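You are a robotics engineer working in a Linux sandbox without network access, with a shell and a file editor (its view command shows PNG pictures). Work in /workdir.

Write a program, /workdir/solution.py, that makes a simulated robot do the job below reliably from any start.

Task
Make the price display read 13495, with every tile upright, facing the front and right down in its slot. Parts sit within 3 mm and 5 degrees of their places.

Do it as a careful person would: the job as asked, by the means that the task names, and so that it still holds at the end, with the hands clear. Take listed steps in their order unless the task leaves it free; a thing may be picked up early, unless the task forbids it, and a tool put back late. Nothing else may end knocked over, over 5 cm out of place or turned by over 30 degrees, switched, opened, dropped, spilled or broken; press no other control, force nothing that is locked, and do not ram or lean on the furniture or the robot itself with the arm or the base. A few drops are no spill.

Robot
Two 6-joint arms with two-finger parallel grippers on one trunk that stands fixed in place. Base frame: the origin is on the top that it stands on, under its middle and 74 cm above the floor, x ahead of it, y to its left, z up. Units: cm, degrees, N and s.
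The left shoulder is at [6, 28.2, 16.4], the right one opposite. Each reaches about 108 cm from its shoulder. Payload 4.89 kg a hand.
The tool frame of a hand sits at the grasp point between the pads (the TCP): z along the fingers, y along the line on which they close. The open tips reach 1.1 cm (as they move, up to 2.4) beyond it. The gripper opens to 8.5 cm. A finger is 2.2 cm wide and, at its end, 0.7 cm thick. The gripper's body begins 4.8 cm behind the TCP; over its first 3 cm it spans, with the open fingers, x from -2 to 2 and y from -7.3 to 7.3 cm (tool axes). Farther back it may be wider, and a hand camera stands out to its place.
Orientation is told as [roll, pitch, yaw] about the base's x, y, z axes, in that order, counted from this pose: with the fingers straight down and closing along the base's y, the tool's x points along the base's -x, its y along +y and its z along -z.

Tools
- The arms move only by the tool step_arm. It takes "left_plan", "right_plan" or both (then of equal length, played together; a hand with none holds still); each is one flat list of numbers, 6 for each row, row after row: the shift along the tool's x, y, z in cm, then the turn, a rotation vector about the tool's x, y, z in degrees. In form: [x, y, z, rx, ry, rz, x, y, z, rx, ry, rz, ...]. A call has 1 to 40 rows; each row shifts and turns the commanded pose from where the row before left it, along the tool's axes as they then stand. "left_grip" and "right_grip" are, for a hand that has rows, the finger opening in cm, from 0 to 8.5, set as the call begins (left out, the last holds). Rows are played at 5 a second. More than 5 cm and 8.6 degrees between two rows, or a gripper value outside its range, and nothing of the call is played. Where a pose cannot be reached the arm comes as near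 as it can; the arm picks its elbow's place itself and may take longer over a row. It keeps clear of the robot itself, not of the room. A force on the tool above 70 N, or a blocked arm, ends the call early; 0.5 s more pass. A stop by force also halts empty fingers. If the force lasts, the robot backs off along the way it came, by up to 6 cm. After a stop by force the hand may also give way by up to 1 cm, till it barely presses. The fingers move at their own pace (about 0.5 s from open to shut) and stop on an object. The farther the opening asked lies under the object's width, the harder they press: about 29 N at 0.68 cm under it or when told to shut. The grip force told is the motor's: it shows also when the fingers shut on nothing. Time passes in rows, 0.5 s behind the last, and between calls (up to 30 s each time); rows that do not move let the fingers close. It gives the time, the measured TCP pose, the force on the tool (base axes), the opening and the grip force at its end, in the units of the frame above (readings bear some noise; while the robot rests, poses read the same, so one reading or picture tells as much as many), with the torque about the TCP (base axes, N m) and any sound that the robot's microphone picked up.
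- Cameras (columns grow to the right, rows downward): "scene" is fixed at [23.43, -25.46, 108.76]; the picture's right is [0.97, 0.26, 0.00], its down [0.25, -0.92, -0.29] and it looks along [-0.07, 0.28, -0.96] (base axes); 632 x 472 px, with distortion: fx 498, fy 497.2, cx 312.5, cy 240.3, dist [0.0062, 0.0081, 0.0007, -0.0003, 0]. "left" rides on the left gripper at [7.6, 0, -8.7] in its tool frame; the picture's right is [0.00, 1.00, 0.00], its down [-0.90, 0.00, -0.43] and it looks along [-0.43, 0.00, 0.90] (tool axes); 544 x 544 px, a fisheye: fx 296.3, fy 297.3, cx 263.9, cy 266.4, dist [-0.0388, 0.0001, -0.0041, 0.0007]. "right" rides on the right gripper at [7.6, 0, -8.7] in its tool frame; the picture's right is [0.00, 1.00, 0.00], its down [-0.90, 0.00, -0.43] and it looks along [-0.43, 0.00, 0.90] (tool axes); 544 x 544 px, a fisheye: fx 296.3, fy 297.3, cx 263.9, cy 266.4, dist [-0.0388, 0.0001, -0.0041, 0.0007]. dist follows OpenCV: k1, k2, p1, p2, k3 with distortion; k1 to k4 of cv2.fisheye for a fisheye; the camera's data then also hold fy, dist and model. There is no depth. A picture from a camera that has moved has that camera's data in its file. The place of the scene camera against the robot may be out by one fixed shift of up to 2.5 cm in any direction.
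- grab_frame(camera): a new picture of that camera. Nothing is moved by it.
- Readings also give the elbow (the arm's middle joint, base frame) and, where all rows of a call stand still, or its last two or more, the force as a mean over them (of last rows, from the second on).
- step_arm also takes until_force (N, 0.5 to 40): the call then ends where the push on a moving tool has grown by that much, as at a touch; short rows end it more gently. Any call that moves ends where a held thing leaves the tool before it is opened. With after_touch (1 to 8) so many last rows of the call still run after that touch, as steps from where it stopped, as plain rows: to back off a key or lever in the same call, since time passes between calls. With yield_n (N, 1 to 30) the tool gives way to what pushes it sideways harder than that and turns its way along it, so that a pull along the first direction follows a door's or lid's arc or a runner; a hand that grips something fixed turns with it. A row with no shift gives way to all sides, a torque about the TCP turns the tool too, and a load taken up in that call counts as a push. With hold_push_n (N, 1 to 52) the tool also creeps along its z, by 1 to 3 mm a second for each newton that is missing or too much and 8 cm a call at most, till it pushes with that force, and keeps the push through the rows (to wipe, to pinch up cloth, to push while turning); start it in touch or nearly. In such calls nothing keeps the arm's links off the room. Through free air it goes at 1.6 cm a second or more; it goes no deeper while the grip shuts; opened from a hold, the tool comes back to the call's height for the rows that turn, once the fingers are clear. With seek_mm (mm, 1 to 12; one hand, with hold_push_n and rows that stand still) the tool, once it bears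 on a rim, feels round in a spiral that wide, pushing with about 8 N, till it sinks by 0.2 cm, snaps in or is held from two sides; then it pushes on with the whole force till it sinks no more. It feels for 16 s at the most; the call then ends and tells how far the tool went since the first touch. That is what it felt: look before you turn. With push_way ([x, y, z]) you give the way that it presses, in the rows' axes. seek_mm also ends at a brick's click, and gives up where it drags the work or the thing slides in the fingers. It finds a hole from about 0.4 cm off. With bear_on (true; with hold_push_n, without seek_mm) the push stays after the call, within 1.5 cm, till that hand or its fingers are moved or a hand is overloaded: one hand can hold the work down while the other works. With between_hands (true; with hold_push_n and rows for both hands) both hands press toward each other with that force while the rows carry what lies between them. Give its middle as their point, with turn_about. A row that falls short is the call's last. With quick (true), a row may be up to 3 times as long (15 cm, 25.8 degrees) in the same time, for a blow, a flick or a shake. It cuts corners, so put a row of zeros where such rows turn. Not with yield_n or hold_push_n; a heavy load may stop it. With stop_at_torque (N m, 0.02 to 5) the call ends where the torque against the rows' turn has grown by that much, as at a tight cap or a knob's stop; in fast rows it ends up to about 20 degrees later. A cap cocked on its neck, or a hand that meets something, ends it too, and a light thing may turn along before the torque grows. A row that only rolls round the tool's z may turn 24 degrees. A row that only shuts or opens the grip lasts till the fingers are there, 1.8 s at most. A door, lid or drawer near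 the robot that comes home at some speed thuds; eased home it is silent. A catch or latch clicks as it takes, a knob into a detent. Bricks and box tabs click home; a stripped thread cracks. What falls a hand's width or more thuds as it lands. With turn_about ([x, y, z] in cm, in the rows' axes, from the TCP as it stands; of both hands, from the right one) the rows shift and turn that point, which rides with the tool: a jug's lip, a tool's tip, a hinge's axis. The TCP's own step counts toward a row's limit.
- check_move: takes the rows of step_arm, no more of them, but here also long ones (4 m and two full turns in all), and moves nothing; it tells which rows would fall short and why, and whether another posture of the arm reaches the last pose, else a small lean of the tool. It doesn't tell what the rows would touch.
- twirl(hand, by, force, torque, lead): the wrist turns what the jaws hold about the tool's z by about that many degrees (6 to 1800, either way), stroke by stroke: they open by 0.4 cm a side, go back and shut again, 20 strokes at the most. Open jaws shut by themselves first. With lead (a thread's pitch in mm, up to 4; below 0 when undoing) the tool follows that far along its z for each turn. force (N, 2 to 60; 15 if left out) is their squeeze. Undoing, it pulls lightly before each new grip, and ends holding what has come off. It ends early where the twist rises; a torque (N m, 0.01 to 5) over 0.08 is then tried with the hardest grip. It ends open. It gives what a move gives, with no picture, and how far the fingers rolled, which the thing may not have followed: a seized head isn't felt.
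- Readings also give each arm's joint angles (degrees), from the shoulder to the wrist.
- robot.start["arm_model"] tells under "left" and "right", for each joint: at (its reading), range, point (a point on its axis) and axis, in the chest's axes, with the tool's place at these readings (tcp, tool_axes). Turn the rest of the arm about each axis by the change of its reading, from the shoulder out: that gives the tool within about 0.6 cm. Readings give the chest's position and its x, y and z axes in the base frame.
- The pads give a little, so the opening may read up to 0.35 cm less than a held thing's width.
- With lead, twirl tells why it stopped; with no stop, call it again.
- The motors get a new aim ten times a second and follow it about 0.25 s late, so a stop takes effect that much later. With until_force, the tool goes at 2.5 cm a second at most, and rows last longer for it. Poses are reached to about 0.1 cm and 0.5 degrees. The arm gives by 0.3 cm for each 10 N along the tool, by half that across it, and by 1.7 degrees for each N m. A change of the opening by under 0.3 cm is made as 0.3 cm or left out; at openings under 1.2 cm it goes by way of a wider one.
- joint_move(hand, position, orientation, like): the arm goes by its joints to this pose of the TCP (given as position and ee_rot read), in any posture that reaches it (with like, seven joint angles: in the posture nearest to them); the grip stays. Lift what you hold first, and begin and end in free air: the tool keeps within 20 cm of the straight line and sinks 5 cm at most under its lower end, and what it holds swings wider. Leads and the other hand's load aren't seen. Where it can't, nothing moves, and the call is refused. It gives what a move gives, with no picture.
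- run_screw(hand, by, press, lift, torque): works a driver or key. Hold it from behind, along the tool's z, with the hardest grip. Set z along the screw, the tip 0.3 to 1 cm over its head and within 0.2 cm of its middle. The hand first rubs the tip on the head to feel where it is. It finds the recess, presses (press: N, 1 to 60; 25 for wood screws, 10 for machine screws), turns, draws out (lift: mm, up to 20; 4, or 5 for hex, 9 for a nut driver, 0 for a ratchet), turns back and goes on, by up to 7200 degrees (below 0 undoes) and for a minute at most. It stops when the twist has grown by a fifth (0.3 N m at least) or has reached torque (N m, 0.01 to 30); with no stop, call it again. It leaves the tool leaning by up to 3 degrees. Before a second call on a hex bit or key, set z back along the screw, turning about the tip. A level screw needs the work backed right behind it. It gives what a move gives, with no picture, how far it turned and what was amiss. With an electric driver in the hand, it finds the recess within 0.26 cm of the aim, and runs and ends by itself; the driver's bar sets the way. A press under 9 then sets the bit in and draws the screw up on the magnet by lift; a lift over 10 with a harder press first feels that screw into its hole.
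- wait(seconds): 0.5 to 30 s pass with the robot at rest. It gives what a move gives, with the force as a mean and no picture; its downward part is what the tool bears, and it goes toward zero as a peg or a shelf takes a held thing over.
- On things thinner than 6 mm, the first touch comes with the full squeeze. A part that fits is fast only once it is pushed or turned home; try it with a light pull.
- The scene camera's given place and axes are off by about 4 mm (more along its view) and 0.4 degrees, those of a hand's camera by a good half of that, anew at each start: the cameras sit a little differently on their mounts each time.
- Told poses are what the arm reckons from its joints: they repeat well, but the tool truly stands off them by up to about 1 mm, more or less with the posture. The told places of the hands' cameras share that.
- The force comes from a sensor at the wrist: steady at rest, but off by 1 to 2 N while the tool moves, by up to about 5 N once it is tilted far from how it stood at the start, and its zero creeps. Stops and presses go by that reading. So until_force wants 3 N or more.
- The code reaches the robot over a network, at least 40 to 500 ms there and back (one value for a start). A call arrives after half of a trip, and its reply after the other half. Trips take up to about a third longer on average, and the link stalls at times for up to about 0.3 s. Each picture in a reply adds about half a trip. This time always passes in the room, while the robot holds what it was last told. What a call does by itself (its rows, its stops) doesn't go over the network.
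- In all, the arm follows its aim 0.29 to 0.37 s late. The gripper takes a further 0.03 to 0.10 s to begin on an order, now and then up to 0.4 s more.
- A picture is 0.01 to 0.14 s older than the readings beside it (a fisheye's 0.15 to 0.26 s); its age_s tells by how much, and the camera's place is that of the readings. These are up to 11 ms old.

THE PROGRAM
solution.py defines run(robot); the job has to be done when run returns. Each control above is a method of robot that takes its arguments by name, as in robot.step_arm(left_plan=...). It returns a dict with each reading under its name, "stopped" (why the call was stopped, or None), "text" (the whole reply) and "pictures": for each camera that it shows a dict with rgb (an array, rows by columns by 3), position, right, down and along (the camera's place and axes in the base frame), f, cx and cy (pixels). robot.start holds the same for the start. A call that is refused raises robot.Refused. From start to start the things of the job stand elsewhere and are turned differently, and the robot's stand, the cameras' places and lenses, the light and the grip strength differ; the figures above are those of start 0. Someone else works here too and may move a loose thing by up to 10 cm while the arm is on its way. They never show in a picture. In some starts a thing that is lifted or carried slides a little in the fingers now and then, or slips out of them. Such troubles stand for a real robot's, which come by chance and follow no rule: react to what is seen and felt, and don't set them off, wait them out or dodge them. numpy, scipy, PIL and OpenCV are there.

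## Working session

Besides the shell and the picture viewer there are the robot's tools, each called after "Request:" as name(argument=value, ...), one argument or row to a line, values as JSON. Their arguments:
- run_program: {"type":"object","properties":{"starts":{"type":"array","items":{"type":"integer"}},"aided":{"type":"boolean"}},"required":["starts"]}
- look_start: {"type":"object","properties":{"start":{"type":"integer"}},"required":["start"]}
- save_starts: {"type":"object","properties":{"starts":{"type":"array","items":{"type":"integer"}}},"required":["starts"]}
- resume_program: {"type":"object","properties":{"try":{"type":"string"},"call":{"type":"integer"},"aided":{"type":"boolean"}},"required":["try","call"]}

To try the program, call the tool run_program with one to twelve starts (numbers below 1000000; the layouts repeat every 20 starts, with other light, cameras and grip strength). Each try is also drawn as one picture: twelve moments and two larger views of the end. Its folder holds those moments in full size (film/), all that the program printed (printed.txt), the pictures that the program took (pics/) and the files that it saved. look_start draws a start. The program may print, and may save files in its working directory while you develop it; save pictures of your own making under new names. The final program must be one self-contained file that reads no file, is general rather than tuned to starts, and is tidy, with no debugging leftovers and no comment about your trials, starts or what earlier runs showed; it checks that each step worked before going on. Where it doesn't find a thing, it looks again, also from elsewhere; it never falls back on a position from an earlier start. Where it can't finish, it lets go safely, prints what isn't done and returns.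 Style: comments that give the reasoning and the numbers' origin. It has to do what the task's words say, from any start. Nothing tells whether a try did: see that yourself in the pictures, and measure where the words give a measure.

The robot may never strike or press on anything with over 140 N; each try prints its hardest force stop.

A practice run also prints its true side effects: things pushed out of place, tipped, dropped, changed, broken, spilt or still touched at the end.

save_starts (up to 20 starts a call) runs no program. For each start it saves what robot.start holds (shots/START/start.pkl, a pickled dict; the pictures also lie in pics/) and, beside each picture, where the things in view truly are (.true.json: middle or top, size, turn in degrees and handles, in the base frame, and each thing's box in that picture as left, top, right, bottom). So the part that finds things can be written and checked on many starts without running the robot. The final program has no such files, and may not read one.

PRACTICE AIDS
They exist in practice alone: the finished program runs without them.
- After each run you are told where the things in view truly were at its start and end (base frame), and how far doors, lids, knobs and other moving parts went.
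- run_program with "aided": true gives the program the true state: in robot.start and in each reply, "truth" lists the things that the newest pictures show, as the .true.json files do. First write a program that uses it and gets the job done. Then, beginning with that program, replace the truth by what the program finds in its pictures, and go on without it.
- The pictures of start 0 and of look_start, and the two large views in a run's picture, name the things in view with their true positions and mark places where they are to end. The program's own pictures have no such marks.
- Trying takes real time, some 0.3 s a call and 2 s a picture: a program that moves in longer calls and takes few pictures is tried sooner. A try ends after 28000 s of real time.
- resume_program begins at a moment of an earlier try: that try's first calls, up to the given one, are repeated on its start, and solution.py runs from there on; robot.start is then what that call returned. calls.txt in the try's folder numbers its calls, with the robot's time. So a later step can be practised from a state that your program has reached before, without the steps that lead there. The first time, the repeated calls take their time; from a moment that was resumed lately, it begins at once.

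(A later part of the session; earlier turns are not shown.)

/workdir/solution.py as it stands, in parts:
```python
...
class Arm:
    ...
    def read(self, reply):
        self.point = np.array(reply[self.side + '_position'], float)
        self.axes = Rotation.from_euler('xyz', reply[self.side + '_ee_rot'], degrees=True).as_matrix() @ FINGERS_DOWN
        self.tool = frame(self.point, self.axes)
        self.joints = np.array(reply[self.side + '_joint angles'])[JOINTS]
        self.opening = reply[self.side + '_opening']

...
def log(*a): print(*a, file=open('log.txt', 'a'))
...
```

Request:
run_program(
  starts=[100,101,102,103,104,105,106,107,108,109],
)

```text
start 100: the program ran to its end; ended at 480 s after 192 calls; force stops 0; side effects: none; picture: runs/015_start100/film.png
truly, at the start (base frame, cm): price display middle [15.5, 3.9, 6.2], turned 98.0 degrees; digit one tile middle [33.8, 14.7, 5.8], turned 90.0 degrees; digit three tile middle [34.2, 37.2, 5.8], turned 90.0 degrees; digit four tile middle [34.2, -12.3, 5.8], turned 90.0 degrees; digit nine tile middle [34.2, -27.3, 5.8], turned 90.0 degrees; digit five tile middle [33.8, 29.7, 5.8], turned 90.0 degrees; digit eight tile middle [33.8, 22.2, 5.8], turned 90.0 degrees; digit two tile middle [34.2, -19.8, 5.8], turned 90.0 degrees; digit seven tile middle [33.8, -4.7, 5.8], turned 90.0 degrees
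truly, at the end (base frame, cm): price display middle [15.5, 3.9, 6.2], turned 98.0 degrees; digit one tile middle [17.1, -6.1, 10.0], turned 98.0 degrees; digit three tile middle [16.3, 0.2, 10.0], turned 98.0 degrees; digit four tile middle [15.3, 6.4, 10.0], turned 98.0 degrees; digit nine tile middle [14.4, 12.7, 10.0], turned 98.0 degrees; digit five tile middle [13.6, 19.0, 10.0], turned 98.0 degrees
Setback: the tile slipped out of the fingers
Setback: the tile slipped out of the fingers
Setback: the tile slipped out of the fingers
Setback: tile 4 does not stand in its rack
Done.

start 101: the program ran to its end; ended at 315 s after 128 calls; force stops 0; side effects: none; picture: runs/015_start101/film.png
truly, at the start (base frame, cm): price display middle [23.6, 7.0, 6.2], turned 91.0 degrees; digit one tile middle [33.8, 19.7, 5.8], turned 90.0 degrees; digit three tile middle [34.2, 42.2, 5.8], turned 90.0 degrees; digit four tile middle [34.2, -7.3, 5.8], turned 90.0 degrees; digit nine tile middle [34.2, -22.3, 5.8], turned 90.0 degrees; digit five tile middle [33.8, 34.7, 5.8], turned 90.0 degrees; digit seven tile middle [33.8, 0.3, 5.8], turned 90.0 degrees; digit eight tile middle [33.8, 27.2, 5.8], turned 90.0 degrees; digit two tile middle [34.2, -14.8, 5.8], turned 90.0 degrees
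truly, at the end (base frame, cm): price display middle [23.6, 7.0, 6.2], turned 91.0 degrees; digit one tile middle [24.0, -3.0, 10.0], turned 91.0 degrees; digit three tile middle [23.9, 3.2, 10.0], turned 91.0 degrees; digit four tile middle [23.7, 9.7, 10.0], turned 91.0 degrees; digit nine tile middle [23.7, 15.9, 10.0], turned 91.0 degrees; digit five tile middle [23.5, 22.3, 10.0], turned 91.0 degrees
Done.

start 102: the program ran to its end; ended at 307 s after 128 calls; force stops 0; side effects: none; picture: runs/015_start102/film.png
truly, at the start (base frame, cm): price display middle [20.3, 4.8, 6.2], turned 94.0 degrees; digit one tile middle [33.8, 19.7, 5.8], turned 90.0 degrees; digit three tile middle [34.2, 42.2, 5.8], turned 90.0 degrees; digit four tile middle [34.2, -7.3, 5.8], turned 90.0 degrees; digit nine tile middle [34.2, -22.3, 5.8], turned 90.0 degrees; digit five tile middle [33.8, 34.7, 5.8], turned 90.0 degrees; digit two tile middle [34.2, -14.8, 5.8], turned 90.0 degrees; digit seven tile middle [33.8, 0.3, 5.8], turned 90.0 degrees
truly, at the end (base frame, cm): price display middle [20.3, 4.8, 6.2], turned 94.0 degrees; digit one tile middle [21.1, -5.2, 10.0], turned 94.0 degrees; digit three tile middle [20.7, 1.2, 10.0], turned 94.0 degrees; digit four tile middle [20.3, 7.4, 10.0], turned 94.0 degrees; digit nine tile middle [19.9, 13.7, 10.0], turned 94.0 degrees; digit five tile middle [19.5, 20.1, 10.0], turned 94.0 degrees
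Done.

start 103: the program ran to its end; ended at 306 s after 130 calls; force stops 0; side effects: none; picture: runs/015_start103/film.png
truly, at the start (base frame, cm): price display middle [18.3, 3.1, 6.2], turned 103.0 degrees; digit one tile middle [33.8, 14.7, 5.8], turned 90.0 degrees; digit three tile middle [34.2, 37.2, 5.8], turned 90.0 degrees; digit four tile middle [34.2, -12.3, 5.8], turned 90.0 degrees; digit nine tile middle [34.2, -27.3, 5.8], turned 90.0 degrees; digit five tile middle [33.8, 29.7, 5.8], turned 90.0 degrees; digit eight tile middle [33.8, 22.2, 5.8], turned 90.0 degrees; digit two tile middle [34.2, -19.8, 5.8], turned 90.0 degrees; digit seven tile middle [33.8, -4.7, 5.8], turned 90.0 degrees
truly, at the end (base frame, cm): price display middle [18.3, 3.1, 6.2], turned 103.0 degrees; digit one tile middle [20.8, -6.6, 10.0], turned 103.0 degrees; digit three tile middle [19.4, -0.4, 10.0], turned 103.0 degrees; digit four tile middle [18.0, 5.8, 10.0], turned 103.0 degrees; digit nine tile middle [16.6, 11.8, 10.0], turned 103.0 degrees; digit five tile middle [15.1, 18.1, 10.0], turned 103.0 degrees
Done.

start 104: the program ran to its end; ended at 385 s after 133 calls; force stops 0; side effects: none; picture: runs/015_start104/film.png
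truly, at the start (base frame, cm): price display middle [16.9, 13.1, 6.2], turned 95.0 degrees; digit one tile middle [33.8, 24.7, 5.8], turned 90.0 degrees; digit three tile middle [34.2, 47.2, 5.8], turned 90.0 degrees; digit four tile middle [34.2, -2.3, 5.8], turned 90.0 degrees; digit nine tile middle [34.2, -17.3, 5.8], turned 90.0 degrees; digit five tile middle [33.8, 39.7, 5.8], turned 90.0 degrees; digit seven tile middle [33.8, 5.3, 5.8], turned 90.0 degrees; digit two tile middle [34.2, -9.8, 5.8], turned 90.0 degrees; digit eight tile middle [33.8, 32.2, 5.8], turned 90.0 degrees
truly, at the end (base frame, cm): price display middle [16.9, 13.1, 6.2], turned 95.0 degrees; digit one tile middle [18.0, 3.2, 10.0], turned 95.0 degrees; digit three tile middle [17.5, 9.4, 10.0], turned 95.0 degrees; digit four tile middle [16.9, 15.8, 10.0], turned 95.0 degrees; digit nine tile middle [16.3, 22.0, 10.0], turned 95.0 degrees; digit five tile middle [15.9, 28.3, 10.0], turned 95.0 degrees
Done.

start 105: the program ran to its end; ended at 296 s after 128 calls; force stops 0; side effects: none; picture: runs/015_start105/film.png
truly, at the start (base frame, cm): price display middle [24.4, -1.2, 6.2], turned 77.0 degrees; digit one tile middle [38.8, 9.7, 5.8], turned 90.0 degrees; digit three tile middle [39.2, 32.2, 5.8], turned 90.0 degrees; digit four tile middle [39.2, -17.3, 5.8], turned 90.0 degrees; digit nine tile middle [39.2, -32.3, 5.8], turned 90.0 degrees; digit five tile middle [38.8, 24.7, 5.8], turned 90.0 degrees; digit two tile middle [39.2, -24.8, 5.8], turned 90.0 degrees; digit eight tile middle [38.8, 17.2, 5.8], turned 90.0 degrees; digit seven tile middle [38.8, -9.7, 5.8], turned 90.0 degrees
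truly, at the end (base frame, cm): price display middle [24.4, -1.2, 6.2], turned 77.0 degrees; digit one tile middle [22.4, -11.0, 10.0], turned 77.0 degrees; digit three tile middle [23.8, -4.9, 10.0], turned 77.0 degrees; digit four tile middle [25.2, 1.3, 10.0], turned 77.0 degrees; digit nine tile middle [26.6, 7.4, 10.0], turned 77.0 degrees; digit five tile middle [28.1, 13.6, 10.0], turned 77.0 degrees
Done.

start 106: the program ran to its end; ended at 306 s after 127 calls; force stops 0; side effects: none; picture: runs/015_start106/film.png
truly, at the start (base frame, cm): price display middle [28.9, 1.5, 6.2], turned 81.0 degrees; digit one tile middle [43.8, 14.7, 5.8], turned 90.0 degrees; digit three tile middle [44.2, 37.2, 5.8], turned 90.0 degrees; digit four tile middle [44.2, -12.3, 5.8], turned 90.0 degrees; digit nine tile middle [44.2, -27.3, 5.8], turned 90.0 degrees; digit five tile middle [43.8, 29.7, 5.8], turned 90.0 degrees; digit two tile middle [44.2, -19.8, 5.8], turned 90.0 degrees; digit seven tile middle [43.8, -4.7, 5.8], turned 90.0 degrees; digit eight tile middle [43.8, 22.2, 5.8], turned 90.0 degrees
truly, at the end (base frame, cm): price display middle [28.9, 1.5, 6.2], turned 81.0 degrees; digit one tile middle [27.6, -8.5, 10.0], turned 81.0 degrees; digit three tile middle [28.7, -2.2, 10.0], turned 81.0 degrees; digit four tile middle [29.6, 4.1, 10.0], turned 81.0 degrees; digit nine tile middle [30.5, 10.3, 10.0], turned 81.0 degrees; digit five tile middle [31.5, 16.5, 10.0], turned 81.0 degrees
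Done.

start 107: the program ran to its end; ended at 398 s after 173 calls; force stops 0; side effects: none; picture: runs/015_start107/film.png
truly, at the start (base frame, cm): price display middle [23.8, 1.9, 6.2], turned 76.0 degrees; digit one tile middle [38.8, 9.7, 5.8], turned 90.0 degrees; digit three tile middle [39.2, 32.2, 5.8], turned 90.0 degrees; digit four tile middle [39.2, -17.3, 5.8], turned 90.0 degrees; digit nine tile middle [39.2, -32.3, 5.8], turned 90.0 degrees; digit five tile middle [38.8, 24.7, 5.8], turned 90.0 degrees; digit two tile middle [39.2, -24.8, 5.8], turned 90.0 degrees; digit seven tile middle [38.8, -9.7, 5.8], turned 90.0 degrees; digit eight tile middle [38.8, 17.2, 5.8], turned 90.0 degrees
truly, at the end (base frame, cm): price display middle [23.8, 1.9, 6.2], turned 76.0 degrees; digit one tile middle [21.5, -7.9, 10.0], turned 76.0 degrees; digit three tile middle [23.1, -1.7, 10.0], turned 76.0 degrees; digit four tile middle [24.6, 4.3, 10.0], turned 75.0 degrees; digit nine tile middle [26.2, 10.4, 10.0], turned 76.0 degrees; digit five tile middle [27.8, 16.6, 10.0], turned 76.0 degrees
Setback: the tile slipped out of the fingers
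Setback: tile 1 does not stand in its rack
Done.

start 108: the program ran to its end; ended at 450 s after 185 calls; force stops 0; side effects: none; picture: runs/015_start108/film.png
truly, at the start (base frame, cm): price display middle [21.7, 9.0, 6.2], turned 90.0 degrees; digit one tile middle [33.8, 14.7, 5.8], turned 90.0 degrees; digit three tile middle [34.2, 37.2, 5.8], turned 90.0 degrees; digit four tile middle [34.2, -12.3, 5.8], turned 90.0 degrees; digit nine tile middle [34.2, -27.3, 5.8], turned 90.0 degrees; digit five tile middle [33.8, 29.7, 5.8], turned 90.0 degrees; digit seven tile middle [33.8, -4.7, 5.8], turned 90.0 degrees; digit two tile middle [34.2, -19.8, 5.8], turned 90.0 degrees; digit eight tile middle [33.8, 22.2, 5.8], turned 90.0 degrees
truly, at the end (base frame, cm): price display middle [21.7, 9.0, 6.2], turned 90.0 degrees; digit one tile middle [22.1, -1.1, 10.0], turned 90.0 degrees; digit three tile middle [22.0, 5.3, 10.0], turned 90.0 degrees; digit four tile middle [22.0, 11.6, 10.0], turned 90.0 degrees; digit nine tile middle [21.9, 17.9, 10.0], turned 90.0 degrees; digit five tile middle [22.0, 24.3, 10.0], turned 90.0 degrees
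Setback: the tile slipped out of the fingers
Setback: tile 1 does not stand in its rack
Done.

start 109: the program ran to its end; ended at 302 s after 129 calls; force stops 0; side effects: none; picture: runs/015_start109/film.png
truly, at the start (base frame, cm): price display middle [15.3, 7.1, 6.2], turned 94.0 degrees; digit one tile middle [28.8, 19.8, 5.8], turned 90.0 degrees; digit three tile middle [29.2, 42.3, 5.8], turned 90.0 degrees; digit four tile middle [29.2, -7.2, 5.8], turned 90.0 degrees; digit nine tile middle [29.2, -22.2, 5.8], turned 90.0 degrees; digit five tile middle [28.8, 34.8, 5.8], turned 90.0 degrees; digit eight tile middle [28.8, 27.3, 5.8], turned 90.0 degrees; digit seven tile middle [28.8, 0.3, 5.8], turned 90.0 degrees; digit two tile middle [29.2, -14.7, 5.8], turned 90.0 degrees
truly, at the end (base frame, cm): price display middle [15.3, 7.1, 6.2], turned 94.0 degrees; digit one tile middle [16.3, -2.9, 10.0], turned 94.0 degrees; digit three tile middle [15.8, 3.3, 10.0], turned 94.0 degrees; digit four tile middle [15.3, 9.7, 10.0], turned 94.0 degrees; digit nine tile middle [14.9, 16.0, 10.0], turned 94.0 degrees; digit five tile middle [14.3, 22.3, 10.0], turned 94.0 degrees
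Done.
```

```bash
cd /workdir && cp solution.py dev/sol_015.py
cat > dev/rsum.py <<'E'
import sys,glob,re,os,math
for d in sorted(glob.glob(f'/workdir/runs/{sys.argv[1]}_start*'),key=lambda d:int(d.split('start')[1])):
    L=open(d+'/log.txt').read().split('\n'); out=''; nv=0
    for i,l in enumerate(L):
        if l.startswith('DROP'): out+='\n  L%d drop '%i+l[5]+': '
        elif l.startswith('SETBACK') and 'slipped' in l: out+='s@%d '%i
        elif l.startswith('SETBACK') and 'does not stand' in l: pass
        elif l.startswith('SETBACK'): out+='!'+l[8:40].replace('the ','')+'@%d! '%i
        elif l.startswith('move') and ' view_spot ' in l and ' 70. ' not in l: nv+=1
        elif l.startswith('found'):
            A=eval(l[l.index('['):])
            out+='F%d(%s z%.1f tilt%d roll%d) '%(nv,l.split()[1][0],A[3][2],math.degrees(math.acos(min(1,abs(A[2][2])))),math.degrees(math.asin(min(1,abs(A[1][2]))))); nv=0
        elif l.startswith('=== pickup'): out+='P'+l.split(']')[1].split()[0]+' '
        elif l.startswith('=== drag'): out+='DRAG '
        elif l.startswith('passed'): out+='pass '
        elif l.startswith('lowered'): out+='ok '
        elif l.startswith('NOT IN'): out+='NOTIN '
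        elif l.startswith('BLOCKED'): out+='B '
        elif l.startswith('put back'): out+='LAY '
        elif l.startswith('pressed'): out+='PRESS '
        elif 'MISS' in l and 'draw_clear' not in l: out+='MISS@%d '%i
    sh=[float(l.split()[-1]) for l in L if l.startswith('refit')]; cal=[l.split()[-2] for l in L if l.startswith('calibrated')]
    print(d.split('start')[-1],open(d+'/printed.txt').read().strip().split('\n')[-1][:24],'cal',*cal,'min',min(sh[1:] or [0]),'|',out.strip())
E
python dev/rsum.py 015; for s in 100 107 108; do grep -B3 "slipped" runs/015_start$s/log.txt | grep -v let_go | cut -c1-150; done
```

```text
100 Done. cal 0.9 min 0.75 | ok s@56 ok s@92 s@106 F4(4 z1.2 tilt78 roll1) P5.7 pass ok ok ok
101 Done. cal 0.88 min 0.69 | ok ok ok ok ok
102 Done. cal 0.88 min 0.71 | ok ok ok ok ok
103 Done. cal 0.88 min 0.69 | ok ok ok ok ok
104 Done. cal 0.86 min 0.68 | ok ok ok ok ok
105 Done. cal 0.81 min 0.66 | ok ok ok ok ok
106 Done. cal 0.9 min 0.73 | ok ok ok ok ok
107 Done. cal 0.82 min 0.66 | s@33 F4(N z0.9 tilt80 roll0) P5.7 pass ok ok ok ok ok
108 Done. cal 0.85 min 0.61 | s@33 F8(1 z6.4 tilt11 roll0) P5.7 pass pass ok ok ok ok ok
109 Done. cal 0.89 min 0.68 | ok ok ok ok ok
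move right sight_foot [ 19.19  -0.21  27.32  98.26 -30.     0.  ] -> [34.06 36.27 22.71] [-0.3, -29.9, 89.6] F [0.0, 0.7, -0.7] op 0.0 t 153.4 stopped
SETBACK the tile slipped out of the fingers
--
move right sight_foot [18.1   6.9  27.19 98.36  0.    0.  ] -> [ 33.89 -12.27  22.8 ] [0.0, 0.2, 90.2] F [-0.6, 0.7, 0.1] op 0.0 t 216.5 stopped in ro
SETBACK the tile slipped out of the fingers
--
move right sight_foot [18.11  6.91 27.12 98.36  0.    0.  ] -> [24.31 -0.58 27.12] [-0.2, 0.2, 94.9] F [0.1, 0.0, -0.1] op 0.0 t 240.9 stopped in row 
SETBACK the tile slipped out of the fingers
move left sight_foot [  24.2    -8.43   27.16 -104.33    0.      0.  ] -> [24.15 -8.4  27.16] [0.1, 0.1, -104.3] F [-0.3, 0.0, 0.0] op 0.0 t 94.8 stop
SETBACK the tile slipped out of the fingers
move left sight_foot [ 24.73  -0.92  27.15 -89.37   0.     0.  ] -> [24.72 -0.86 27.22] [0.0, -0.1, -89.4] F [0.2, -0.3, 0.1] op 0.0 t 96.4 stopped in
SETBACK the tile slipped out of the fingers
```

```bash
cd /workdir && ls dev && cat dev/build.sh && wc -l dev/f*.py
```

```text
ba.pkl
ba.py
ba0.py
ba1.py
ba2.py
build.sh
cam.py
dbg.py
dig.py
digits.pkl
e1.py
e2.py
e3.py
e4.py
e_drop.py
e_hook.py
f1_motion.py
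f2_vision.py
f3_job.py
kin.py
lib0.py
mont.py
p_job.py
p_job_v1.py
p_job_v2.py
p_job_v3.py
p_motion.py
p_vision.py
plan2.py
plan_test.py
rsum.py
s004.pkl
sol_010.py
sol_015.py
strokes.pkl
summ.py
t_cal.py
t_coarse.py
t_dig.py
t_hand.py
t_hover.py
t_hover2.py
t_loose.py
t_loose2.py
t_tile.py
trace.py
vlib.py
#!/bin/bash
cd /workdir; cat dev/f1_motion.py dev/f2_vision.py dev/f3_job.py "$@" > solution.py; python -c "import solution" && wc -l solution.py; rm -rf __pycache__
  237 dev/f1_motion.py
  365 dev/f2_vision.py
  725 dev/f3_job.py
 1327 total
```

```bash
cd /workdir && cat dev/f1_motion.py
```

```text
"""Set the price display to 13495.

The display and the racked tiles are found in the pictures of the hand cameras. Each tile is taken by its top,
carried over its slot and lowered into it under a force limit. The display is read after every tile, and the next
step follows from what is read. A tile that has fallen is looked for, picked up as it lies and passed from hand to
hand till one of them has it by the top again.

Units are cm, degrees and N, in the base frame. A "frame" is a 4 x 4 matrix of axes and origin.
"""
from itertools import product

import cv2
import numpy as np
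from scipy.ndimage import gaussian_filter, gaussian_filter1d, maximum_filter1d
from scipy.spatial.distance import cdist
from scipy.spatial.transform import Rotation

PRICE = (1, 3, 4, 9, 5)

# The things' own measures, taken from close pictures of them. The axes of a tile and of the display are
# front, right (as one reads) and up. The racks are screwed to the bench in a row along y; their tiles face +x.
HALF_TILE = np.array([0.2, 2.85, 5.0])
THICKNESS, WIDTH = 2 * HALF_TILE[:2]
RACKED_Z = 5.8                          # middle of a tile that stands in a rack
FIRST_SLOT, SLOT_PITCH = -9.95, 6.3     # middles of the slots, to the right of the display's middle
FLOOR_Z, MOUTH_Z = 5.0, 12.4            # floor and mouth of a slot
CARRY_Z = 18.0                          # foot of a carried tile: 3 cm over the tops of those that are set

# From the robot's data.
HANDS = ('left', 'right')
UP = np.array([0.0, 0.0, 1.0])
FINGERS_DOWN = np.diag([-1.0, 1.0, -1.0])
TIPS, HALF_FINGER = 2.4, 1.1            # reach of the shut tips beyond the TCP; half a finger's width
LENS_AT = np.array([7.6, 0, -8.75])     # a hand camera's place, and its right, down and along, in the tool frame
LENS_AXES = np.array([[0, 1, 0], [-0.9027, 0, -0.4303], [-0.4303, 0, 0.9027]]).T


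class Setback(Exception):
    """A step did not work. The job goes on from a new look at the display."""


# ---------------------------------------------------------------------------------------------------- poses

def unit(v):
    return v / np.linalg.norm(v)


def turn(axis, degrees):
    """The rotation matrix about a unit axis (Rodrigues)."""
    x, y, z = axis
    cross = np.array([[0, -z, y], [z, 0, -x], [-y, x, 0]])
    angle = np.radians(degrees)
    return np.eye(3) + np.sin(angle) * cross + (1 - np.cos(angle)) * cross @ cross


def frame(point, axes):
    return np.r_[np.c_[axes, point], [[0, 0, 0, 1]]]


def pose(point, yaw, lean, roll=0):
    """A pose of the TCP. Its camera looks toward the yaw; a lean below 0 tips the hand to the camera's side.

    The yaw is not wrapped, so the way between two poses also says which way round the wrist turns.
    """
    return np.array([*point, yaw, lean, roll], float)


def axes_of(p):
    return turn(UP, p[3]) @ turn([1, 0, 0], p[5]) @ turn([0, 1, 0], p[4]) @ FINGERS_DOWN


def raised(p, z):
    return pose([p[0], p[1], z], *p[3:])


def advanced(p, distance):
    """The pose that lies so far along the fingers."""
    return pose(p[:3] + distance * axes_of(p)[:, 2], *p[3:])


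def between(a, b, step, degrees):
    """Even steps from pose a to pose b, none longer than step nor turning by more than degrees."""
    d = b - a
    # With a roll, the axes of yaw and lean are not at right angles, and their turns partly add up.
    angle = np.sqrt(d[3:] @ d[3:] + 2 * abs(d[3] * d[4]) * np.sin(np.radians(max(abs(a[5]), abs(b[5])))))
    count = max(1, int(np.ceil(max(np.linalg.norm(d[:3]) / step, angle / degrees))))
    return [a + d * (k + 1) / count for k in range(count)]


def along_way(start, way, step, degrees):
    return [p for a, b in zip([start, *way], way) for p in between(a, b, step, degrees)]


def box_gap(points, origin, axes, low, high):
    local = (points - origin) @ axes
    return np.linalg.norm(np.maximum(np.maximum(low - local, local - high), 0), axis=-1)


# ---------------------------------------------------------------------------------------------------- the arms

JOINTS = [0, 1, 3, 4, 5, 6]     # of the seven angles that are told, the third is fixed


class Linkage:
    """An arm's joints, from the robot's model, clad in balls. The robot does not keep its links off the room."""

    def __init__(self, start, side):
        model, chest = start['arm_model'][side], np.array(start['chest position'])
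        self.at, self.range = np.array(model['at'])[JOINTS], np.array(model['range'])[JOINTS]
        self.point = np.array(model['point'])[JOINTS] + chest
        self.axis = np.array([unit(np.array(model['axis'][j])) for j in JOINTS])
        self.tcp = np.array(model['tcp']) + chest
        self.tool = Rotation.from_matrix(np.array(model['tool_axes']).T).as_matrix()

        def on_tool(*place):
            return self.tcp + self.tool @ place

        base, shoulder, elbow, wrist1, wrist2, flange = self.point
        out, fingers = unit(shoulder - base), self.tool[:, 2]
        outer_elbow, wrist3 = elbow + out * np.dot(shoulder - elbow, out), flange - 10 * fingers
        # (last joint that moves it, one end, other end, radius); the radii are those of the housings in pictures.
        rods = [(0, base - 12 * UP, base + 2 * UP, 6.5), (1, base, shoulder + 2.5 * out, 6.3),
                (1, shoulder, outer_elbow, 5.0), (2, elbow, outer_elbow + 2 * out, 6.0), (2, elbow, wrist1, 4.2),
                (3, wrist1 - 2 * out, wrist2 + 1.5 * out, 4.5), (4, wrist2 - 2 * unit(wrist3 - wrist2), wrist3, 4.5),
                (4, wrist3 - 2 * fingers, flange, 4.5), (5, flange, on_tool(0, 0, -8), 4.0),
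                (5, on_tool(0, -4.5, -6), on_tool(0, 4.5, -6), 2.0), (5, on_tool(0, 0, -4), on_tool(0, 0, -1), 2.0),
                (5, on_tool(7.6, 0, -9.7), on_tool(4, 0, -12), 2.8)]
        balls = np.array([(link, *(a + k * (b - a)), radius) for link, a, b, radius in rods
                          for k in np.linspace(0, 1, int(np.linalg.norm(b - a) / 2.5) + 2)])
        self.link, self.centre, self.radius = balls[:, 0].astype(int), balls[:, 1:4], balls[:, 4]

    def motions(self, angles):
        """The turn and the shift that take each link from the model's posture to this one."""
        rotation, shift, rotations, shifts = np.eye(3), np.zeros(3), [], []
        for axis, point, angle in zip(self.axis, self.point, angles - self.at):
            step = turn(axis, angle)
            shift, rotation = shift + rotation @ (point - step @ point), rotation @ step
            rotations.append(rotation)
            shifts.append(shift)
        return np.array(rotations), np.array(shifts)

    def balls(self, angles):
        rotations, shifts = self.motions(angles)
        return np.einsum('nab,nb->na', rotations[self.link], self.centre) + shifts[self.link]

    def solve(self, p, angles):
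        """The angles near these that reach pose p, by damped Newton steps. None at a joint's end or full stretch."""
        angles, goal, lever = np.array(angles, float), axes_of(p), 30   # a turn counts as its arc over a hand's length
        for _ in range(25):
            rotations, shifts = self.motions(angles)
            tcp, tool = rotations[5] @ self.tcp + shifts[5], rotations[5] @ self.tool
            miss = np.r_[p[:3] - tcp, lever * Rotation.from_matrix(goal @ tool.T).as_rotvec()]
            if np.linalg.norm(miss) < 0.05:
                free = np.all((angles > self.range[:, 0] + 3) & (angles < self.range[:, 1] - 3)) and angles[2] > 15
                return angles if free else None
            axis = np.einsum('jab,jb->ja', rotations, self.axis)
            point = np.einsum('jab,jb->ja', rotations, self.point) + shifts
            slopes = np.c_[np.cross(axis, tcp - point), lever * axis]
            step = np.degrees(np.linalg.solve(slopes @ slopes.T + 0.1 * np.eye(6), slopes @ miss))
            angles += step * min(1, 20 / np.abs(step).max())
        return None


class Arm:
    """Moves one arm through poses of the base frame, and keeps its readings and what it holds."""

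    def __init__(self, robot, side):
        self.robot, self.side, self.sign = robot, side, 1 if side == 'left' else -1
        self.linkage = Linkage(robot.start, side)
        self.read(robot.start)
        self.pose = pose(self.point, robot.start[side + '_ee_rot'][2], 0)
        self.aim = self.point, self.axes    # the robot's commanded pose, from which the rows count
        self.held = None                    # the frame of the tile in the fingers, in the tool's
        self.width = None                   # and its width between the pads
        # A parked arm points ahead, high over its shoulder, which leaves all of the bench to the other one.
        self.ready, self.parked = pose([54, 22 * self.sign, 48], 0, 0), pose([56, 24.5 * self.sign, 70], 0, -70)
        self.ready_joints = self.linkage.solve(self.ready, self.linkage.at)
        self.parked_joints = self.linkage.solve(self.parked, self.ready_joints)

    def read(self, reply):
        self.point = np.array(reply[self.side + '_position'], float)
        self.axes = Rotation.from_euler('xyz', reply[self.side + '_ee_rot'], degrees=True).as_matrix() @ FINGERS_DOWN
        self.tool = frame(self.point, self.axes)
        self.joints = np.array(reply[self.side + '_joint angles'])[JOINTS]
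        self.opening = reply[self.side + '_opening']

    def is_parked(self):
        return self.pose[2] > self.ready[2] + 7

    def pose_at(self, tool):
        """The pose of a tool frame, its yaw wrapped to the side on which this wrist has more room."""
        yaw, roll, lean = Rotation.from_matrix(tool[:3, :3] @ FINGERS_DOWN).as_euler('ZXY', degrees=True)
        limit = 180 + 20 * self.sign
        return pose(tool[:3, 3], (yaw + limit) % 360 - limit, lean, roll)

    def rows(self, poses):
        rows, (point, axes) = [], self.aim
        for p in poses:
            rows += [*axes.T @ (p[:3] - point), *Rotation.from_matrix(axes.T @ axes_of(p)).as_rotvec(degrees=True)]
            point, axes = p[:3], axes_of(p)
        return {self.side + '_plan': [float(value) for value in rows]}

    def can_follow(self, way):
        return 'fall short' not in self.robot.check_move(**self.rows(along_way(self.pose, way, 100, 60)))['text']

    def move(self, *way, step=4.0, grip=None, rest=0, **limits):
        """Go through these poses, by step cm a row, then stand for rest rows. False if the arm ended elsewhere."""
        # A row may turn by 8.6 degrees, so an aim that is turned off the pose is set right by a row of its own.
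        poses = [self.pose] if np.linalg.norm(self.aim[1] - axes_of(self.pose)) > 0.015 else []
        poses += along_way(self.pose, way, step, 7.9) + [way[-1]] * rest
        fingers = {} if grip is None else {self.side + '_grip': float(grip)}
        for first in range(0, len(poses), 40):
            part = poses[first:first + 40]
            reply = self.robot.step_arm(**self.rows(part), **fingers, **limits)
            self.read(reply)
            if reply['stopped'] or np.linalg.norm(self.point - part[-1][:3]) > 0.5:
                self.note_stop(part)
                return False
            self.pose = part[-1]
            point, axes = self.pose[:3], axes_of(self.pose)
            if not limits and self.point[2] > 19:
                # In free air the arm stands at its aim. Going half way to the readings takes out what a stop has
                # left unknown of the aim, and little of their noise comes in.
                error = Rotation.from_matrix(axes.T @ self.axes).as_rotvec()
                point, axes = (point + self.point) / 2, axes @ Rotation.from_rotvec(error / 2).as_matrix()
            self.aim = point, axes
        return True

    def note_stop(self, way):
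        """The aim stays where the call was stopped: at the nearest place of its way, or off it at the readings."""
        self.pose = min([self.pose] + along_way(self.pose, way, 0.02, 0.5),
                        key=lambda p: np.linalg.norm(p[:3] - self.point) + np.linalg.norm(axes_of(p) - self.axes))
        self.aim = self.pose[:3], axes_of(self.pose)
        if np.linalg.norm(self.pose[:3] - self.point) > 0.5:
            self.pose, self.aim = pose(self.point, *self.pose[3:]), (self.point, self.axes)
```

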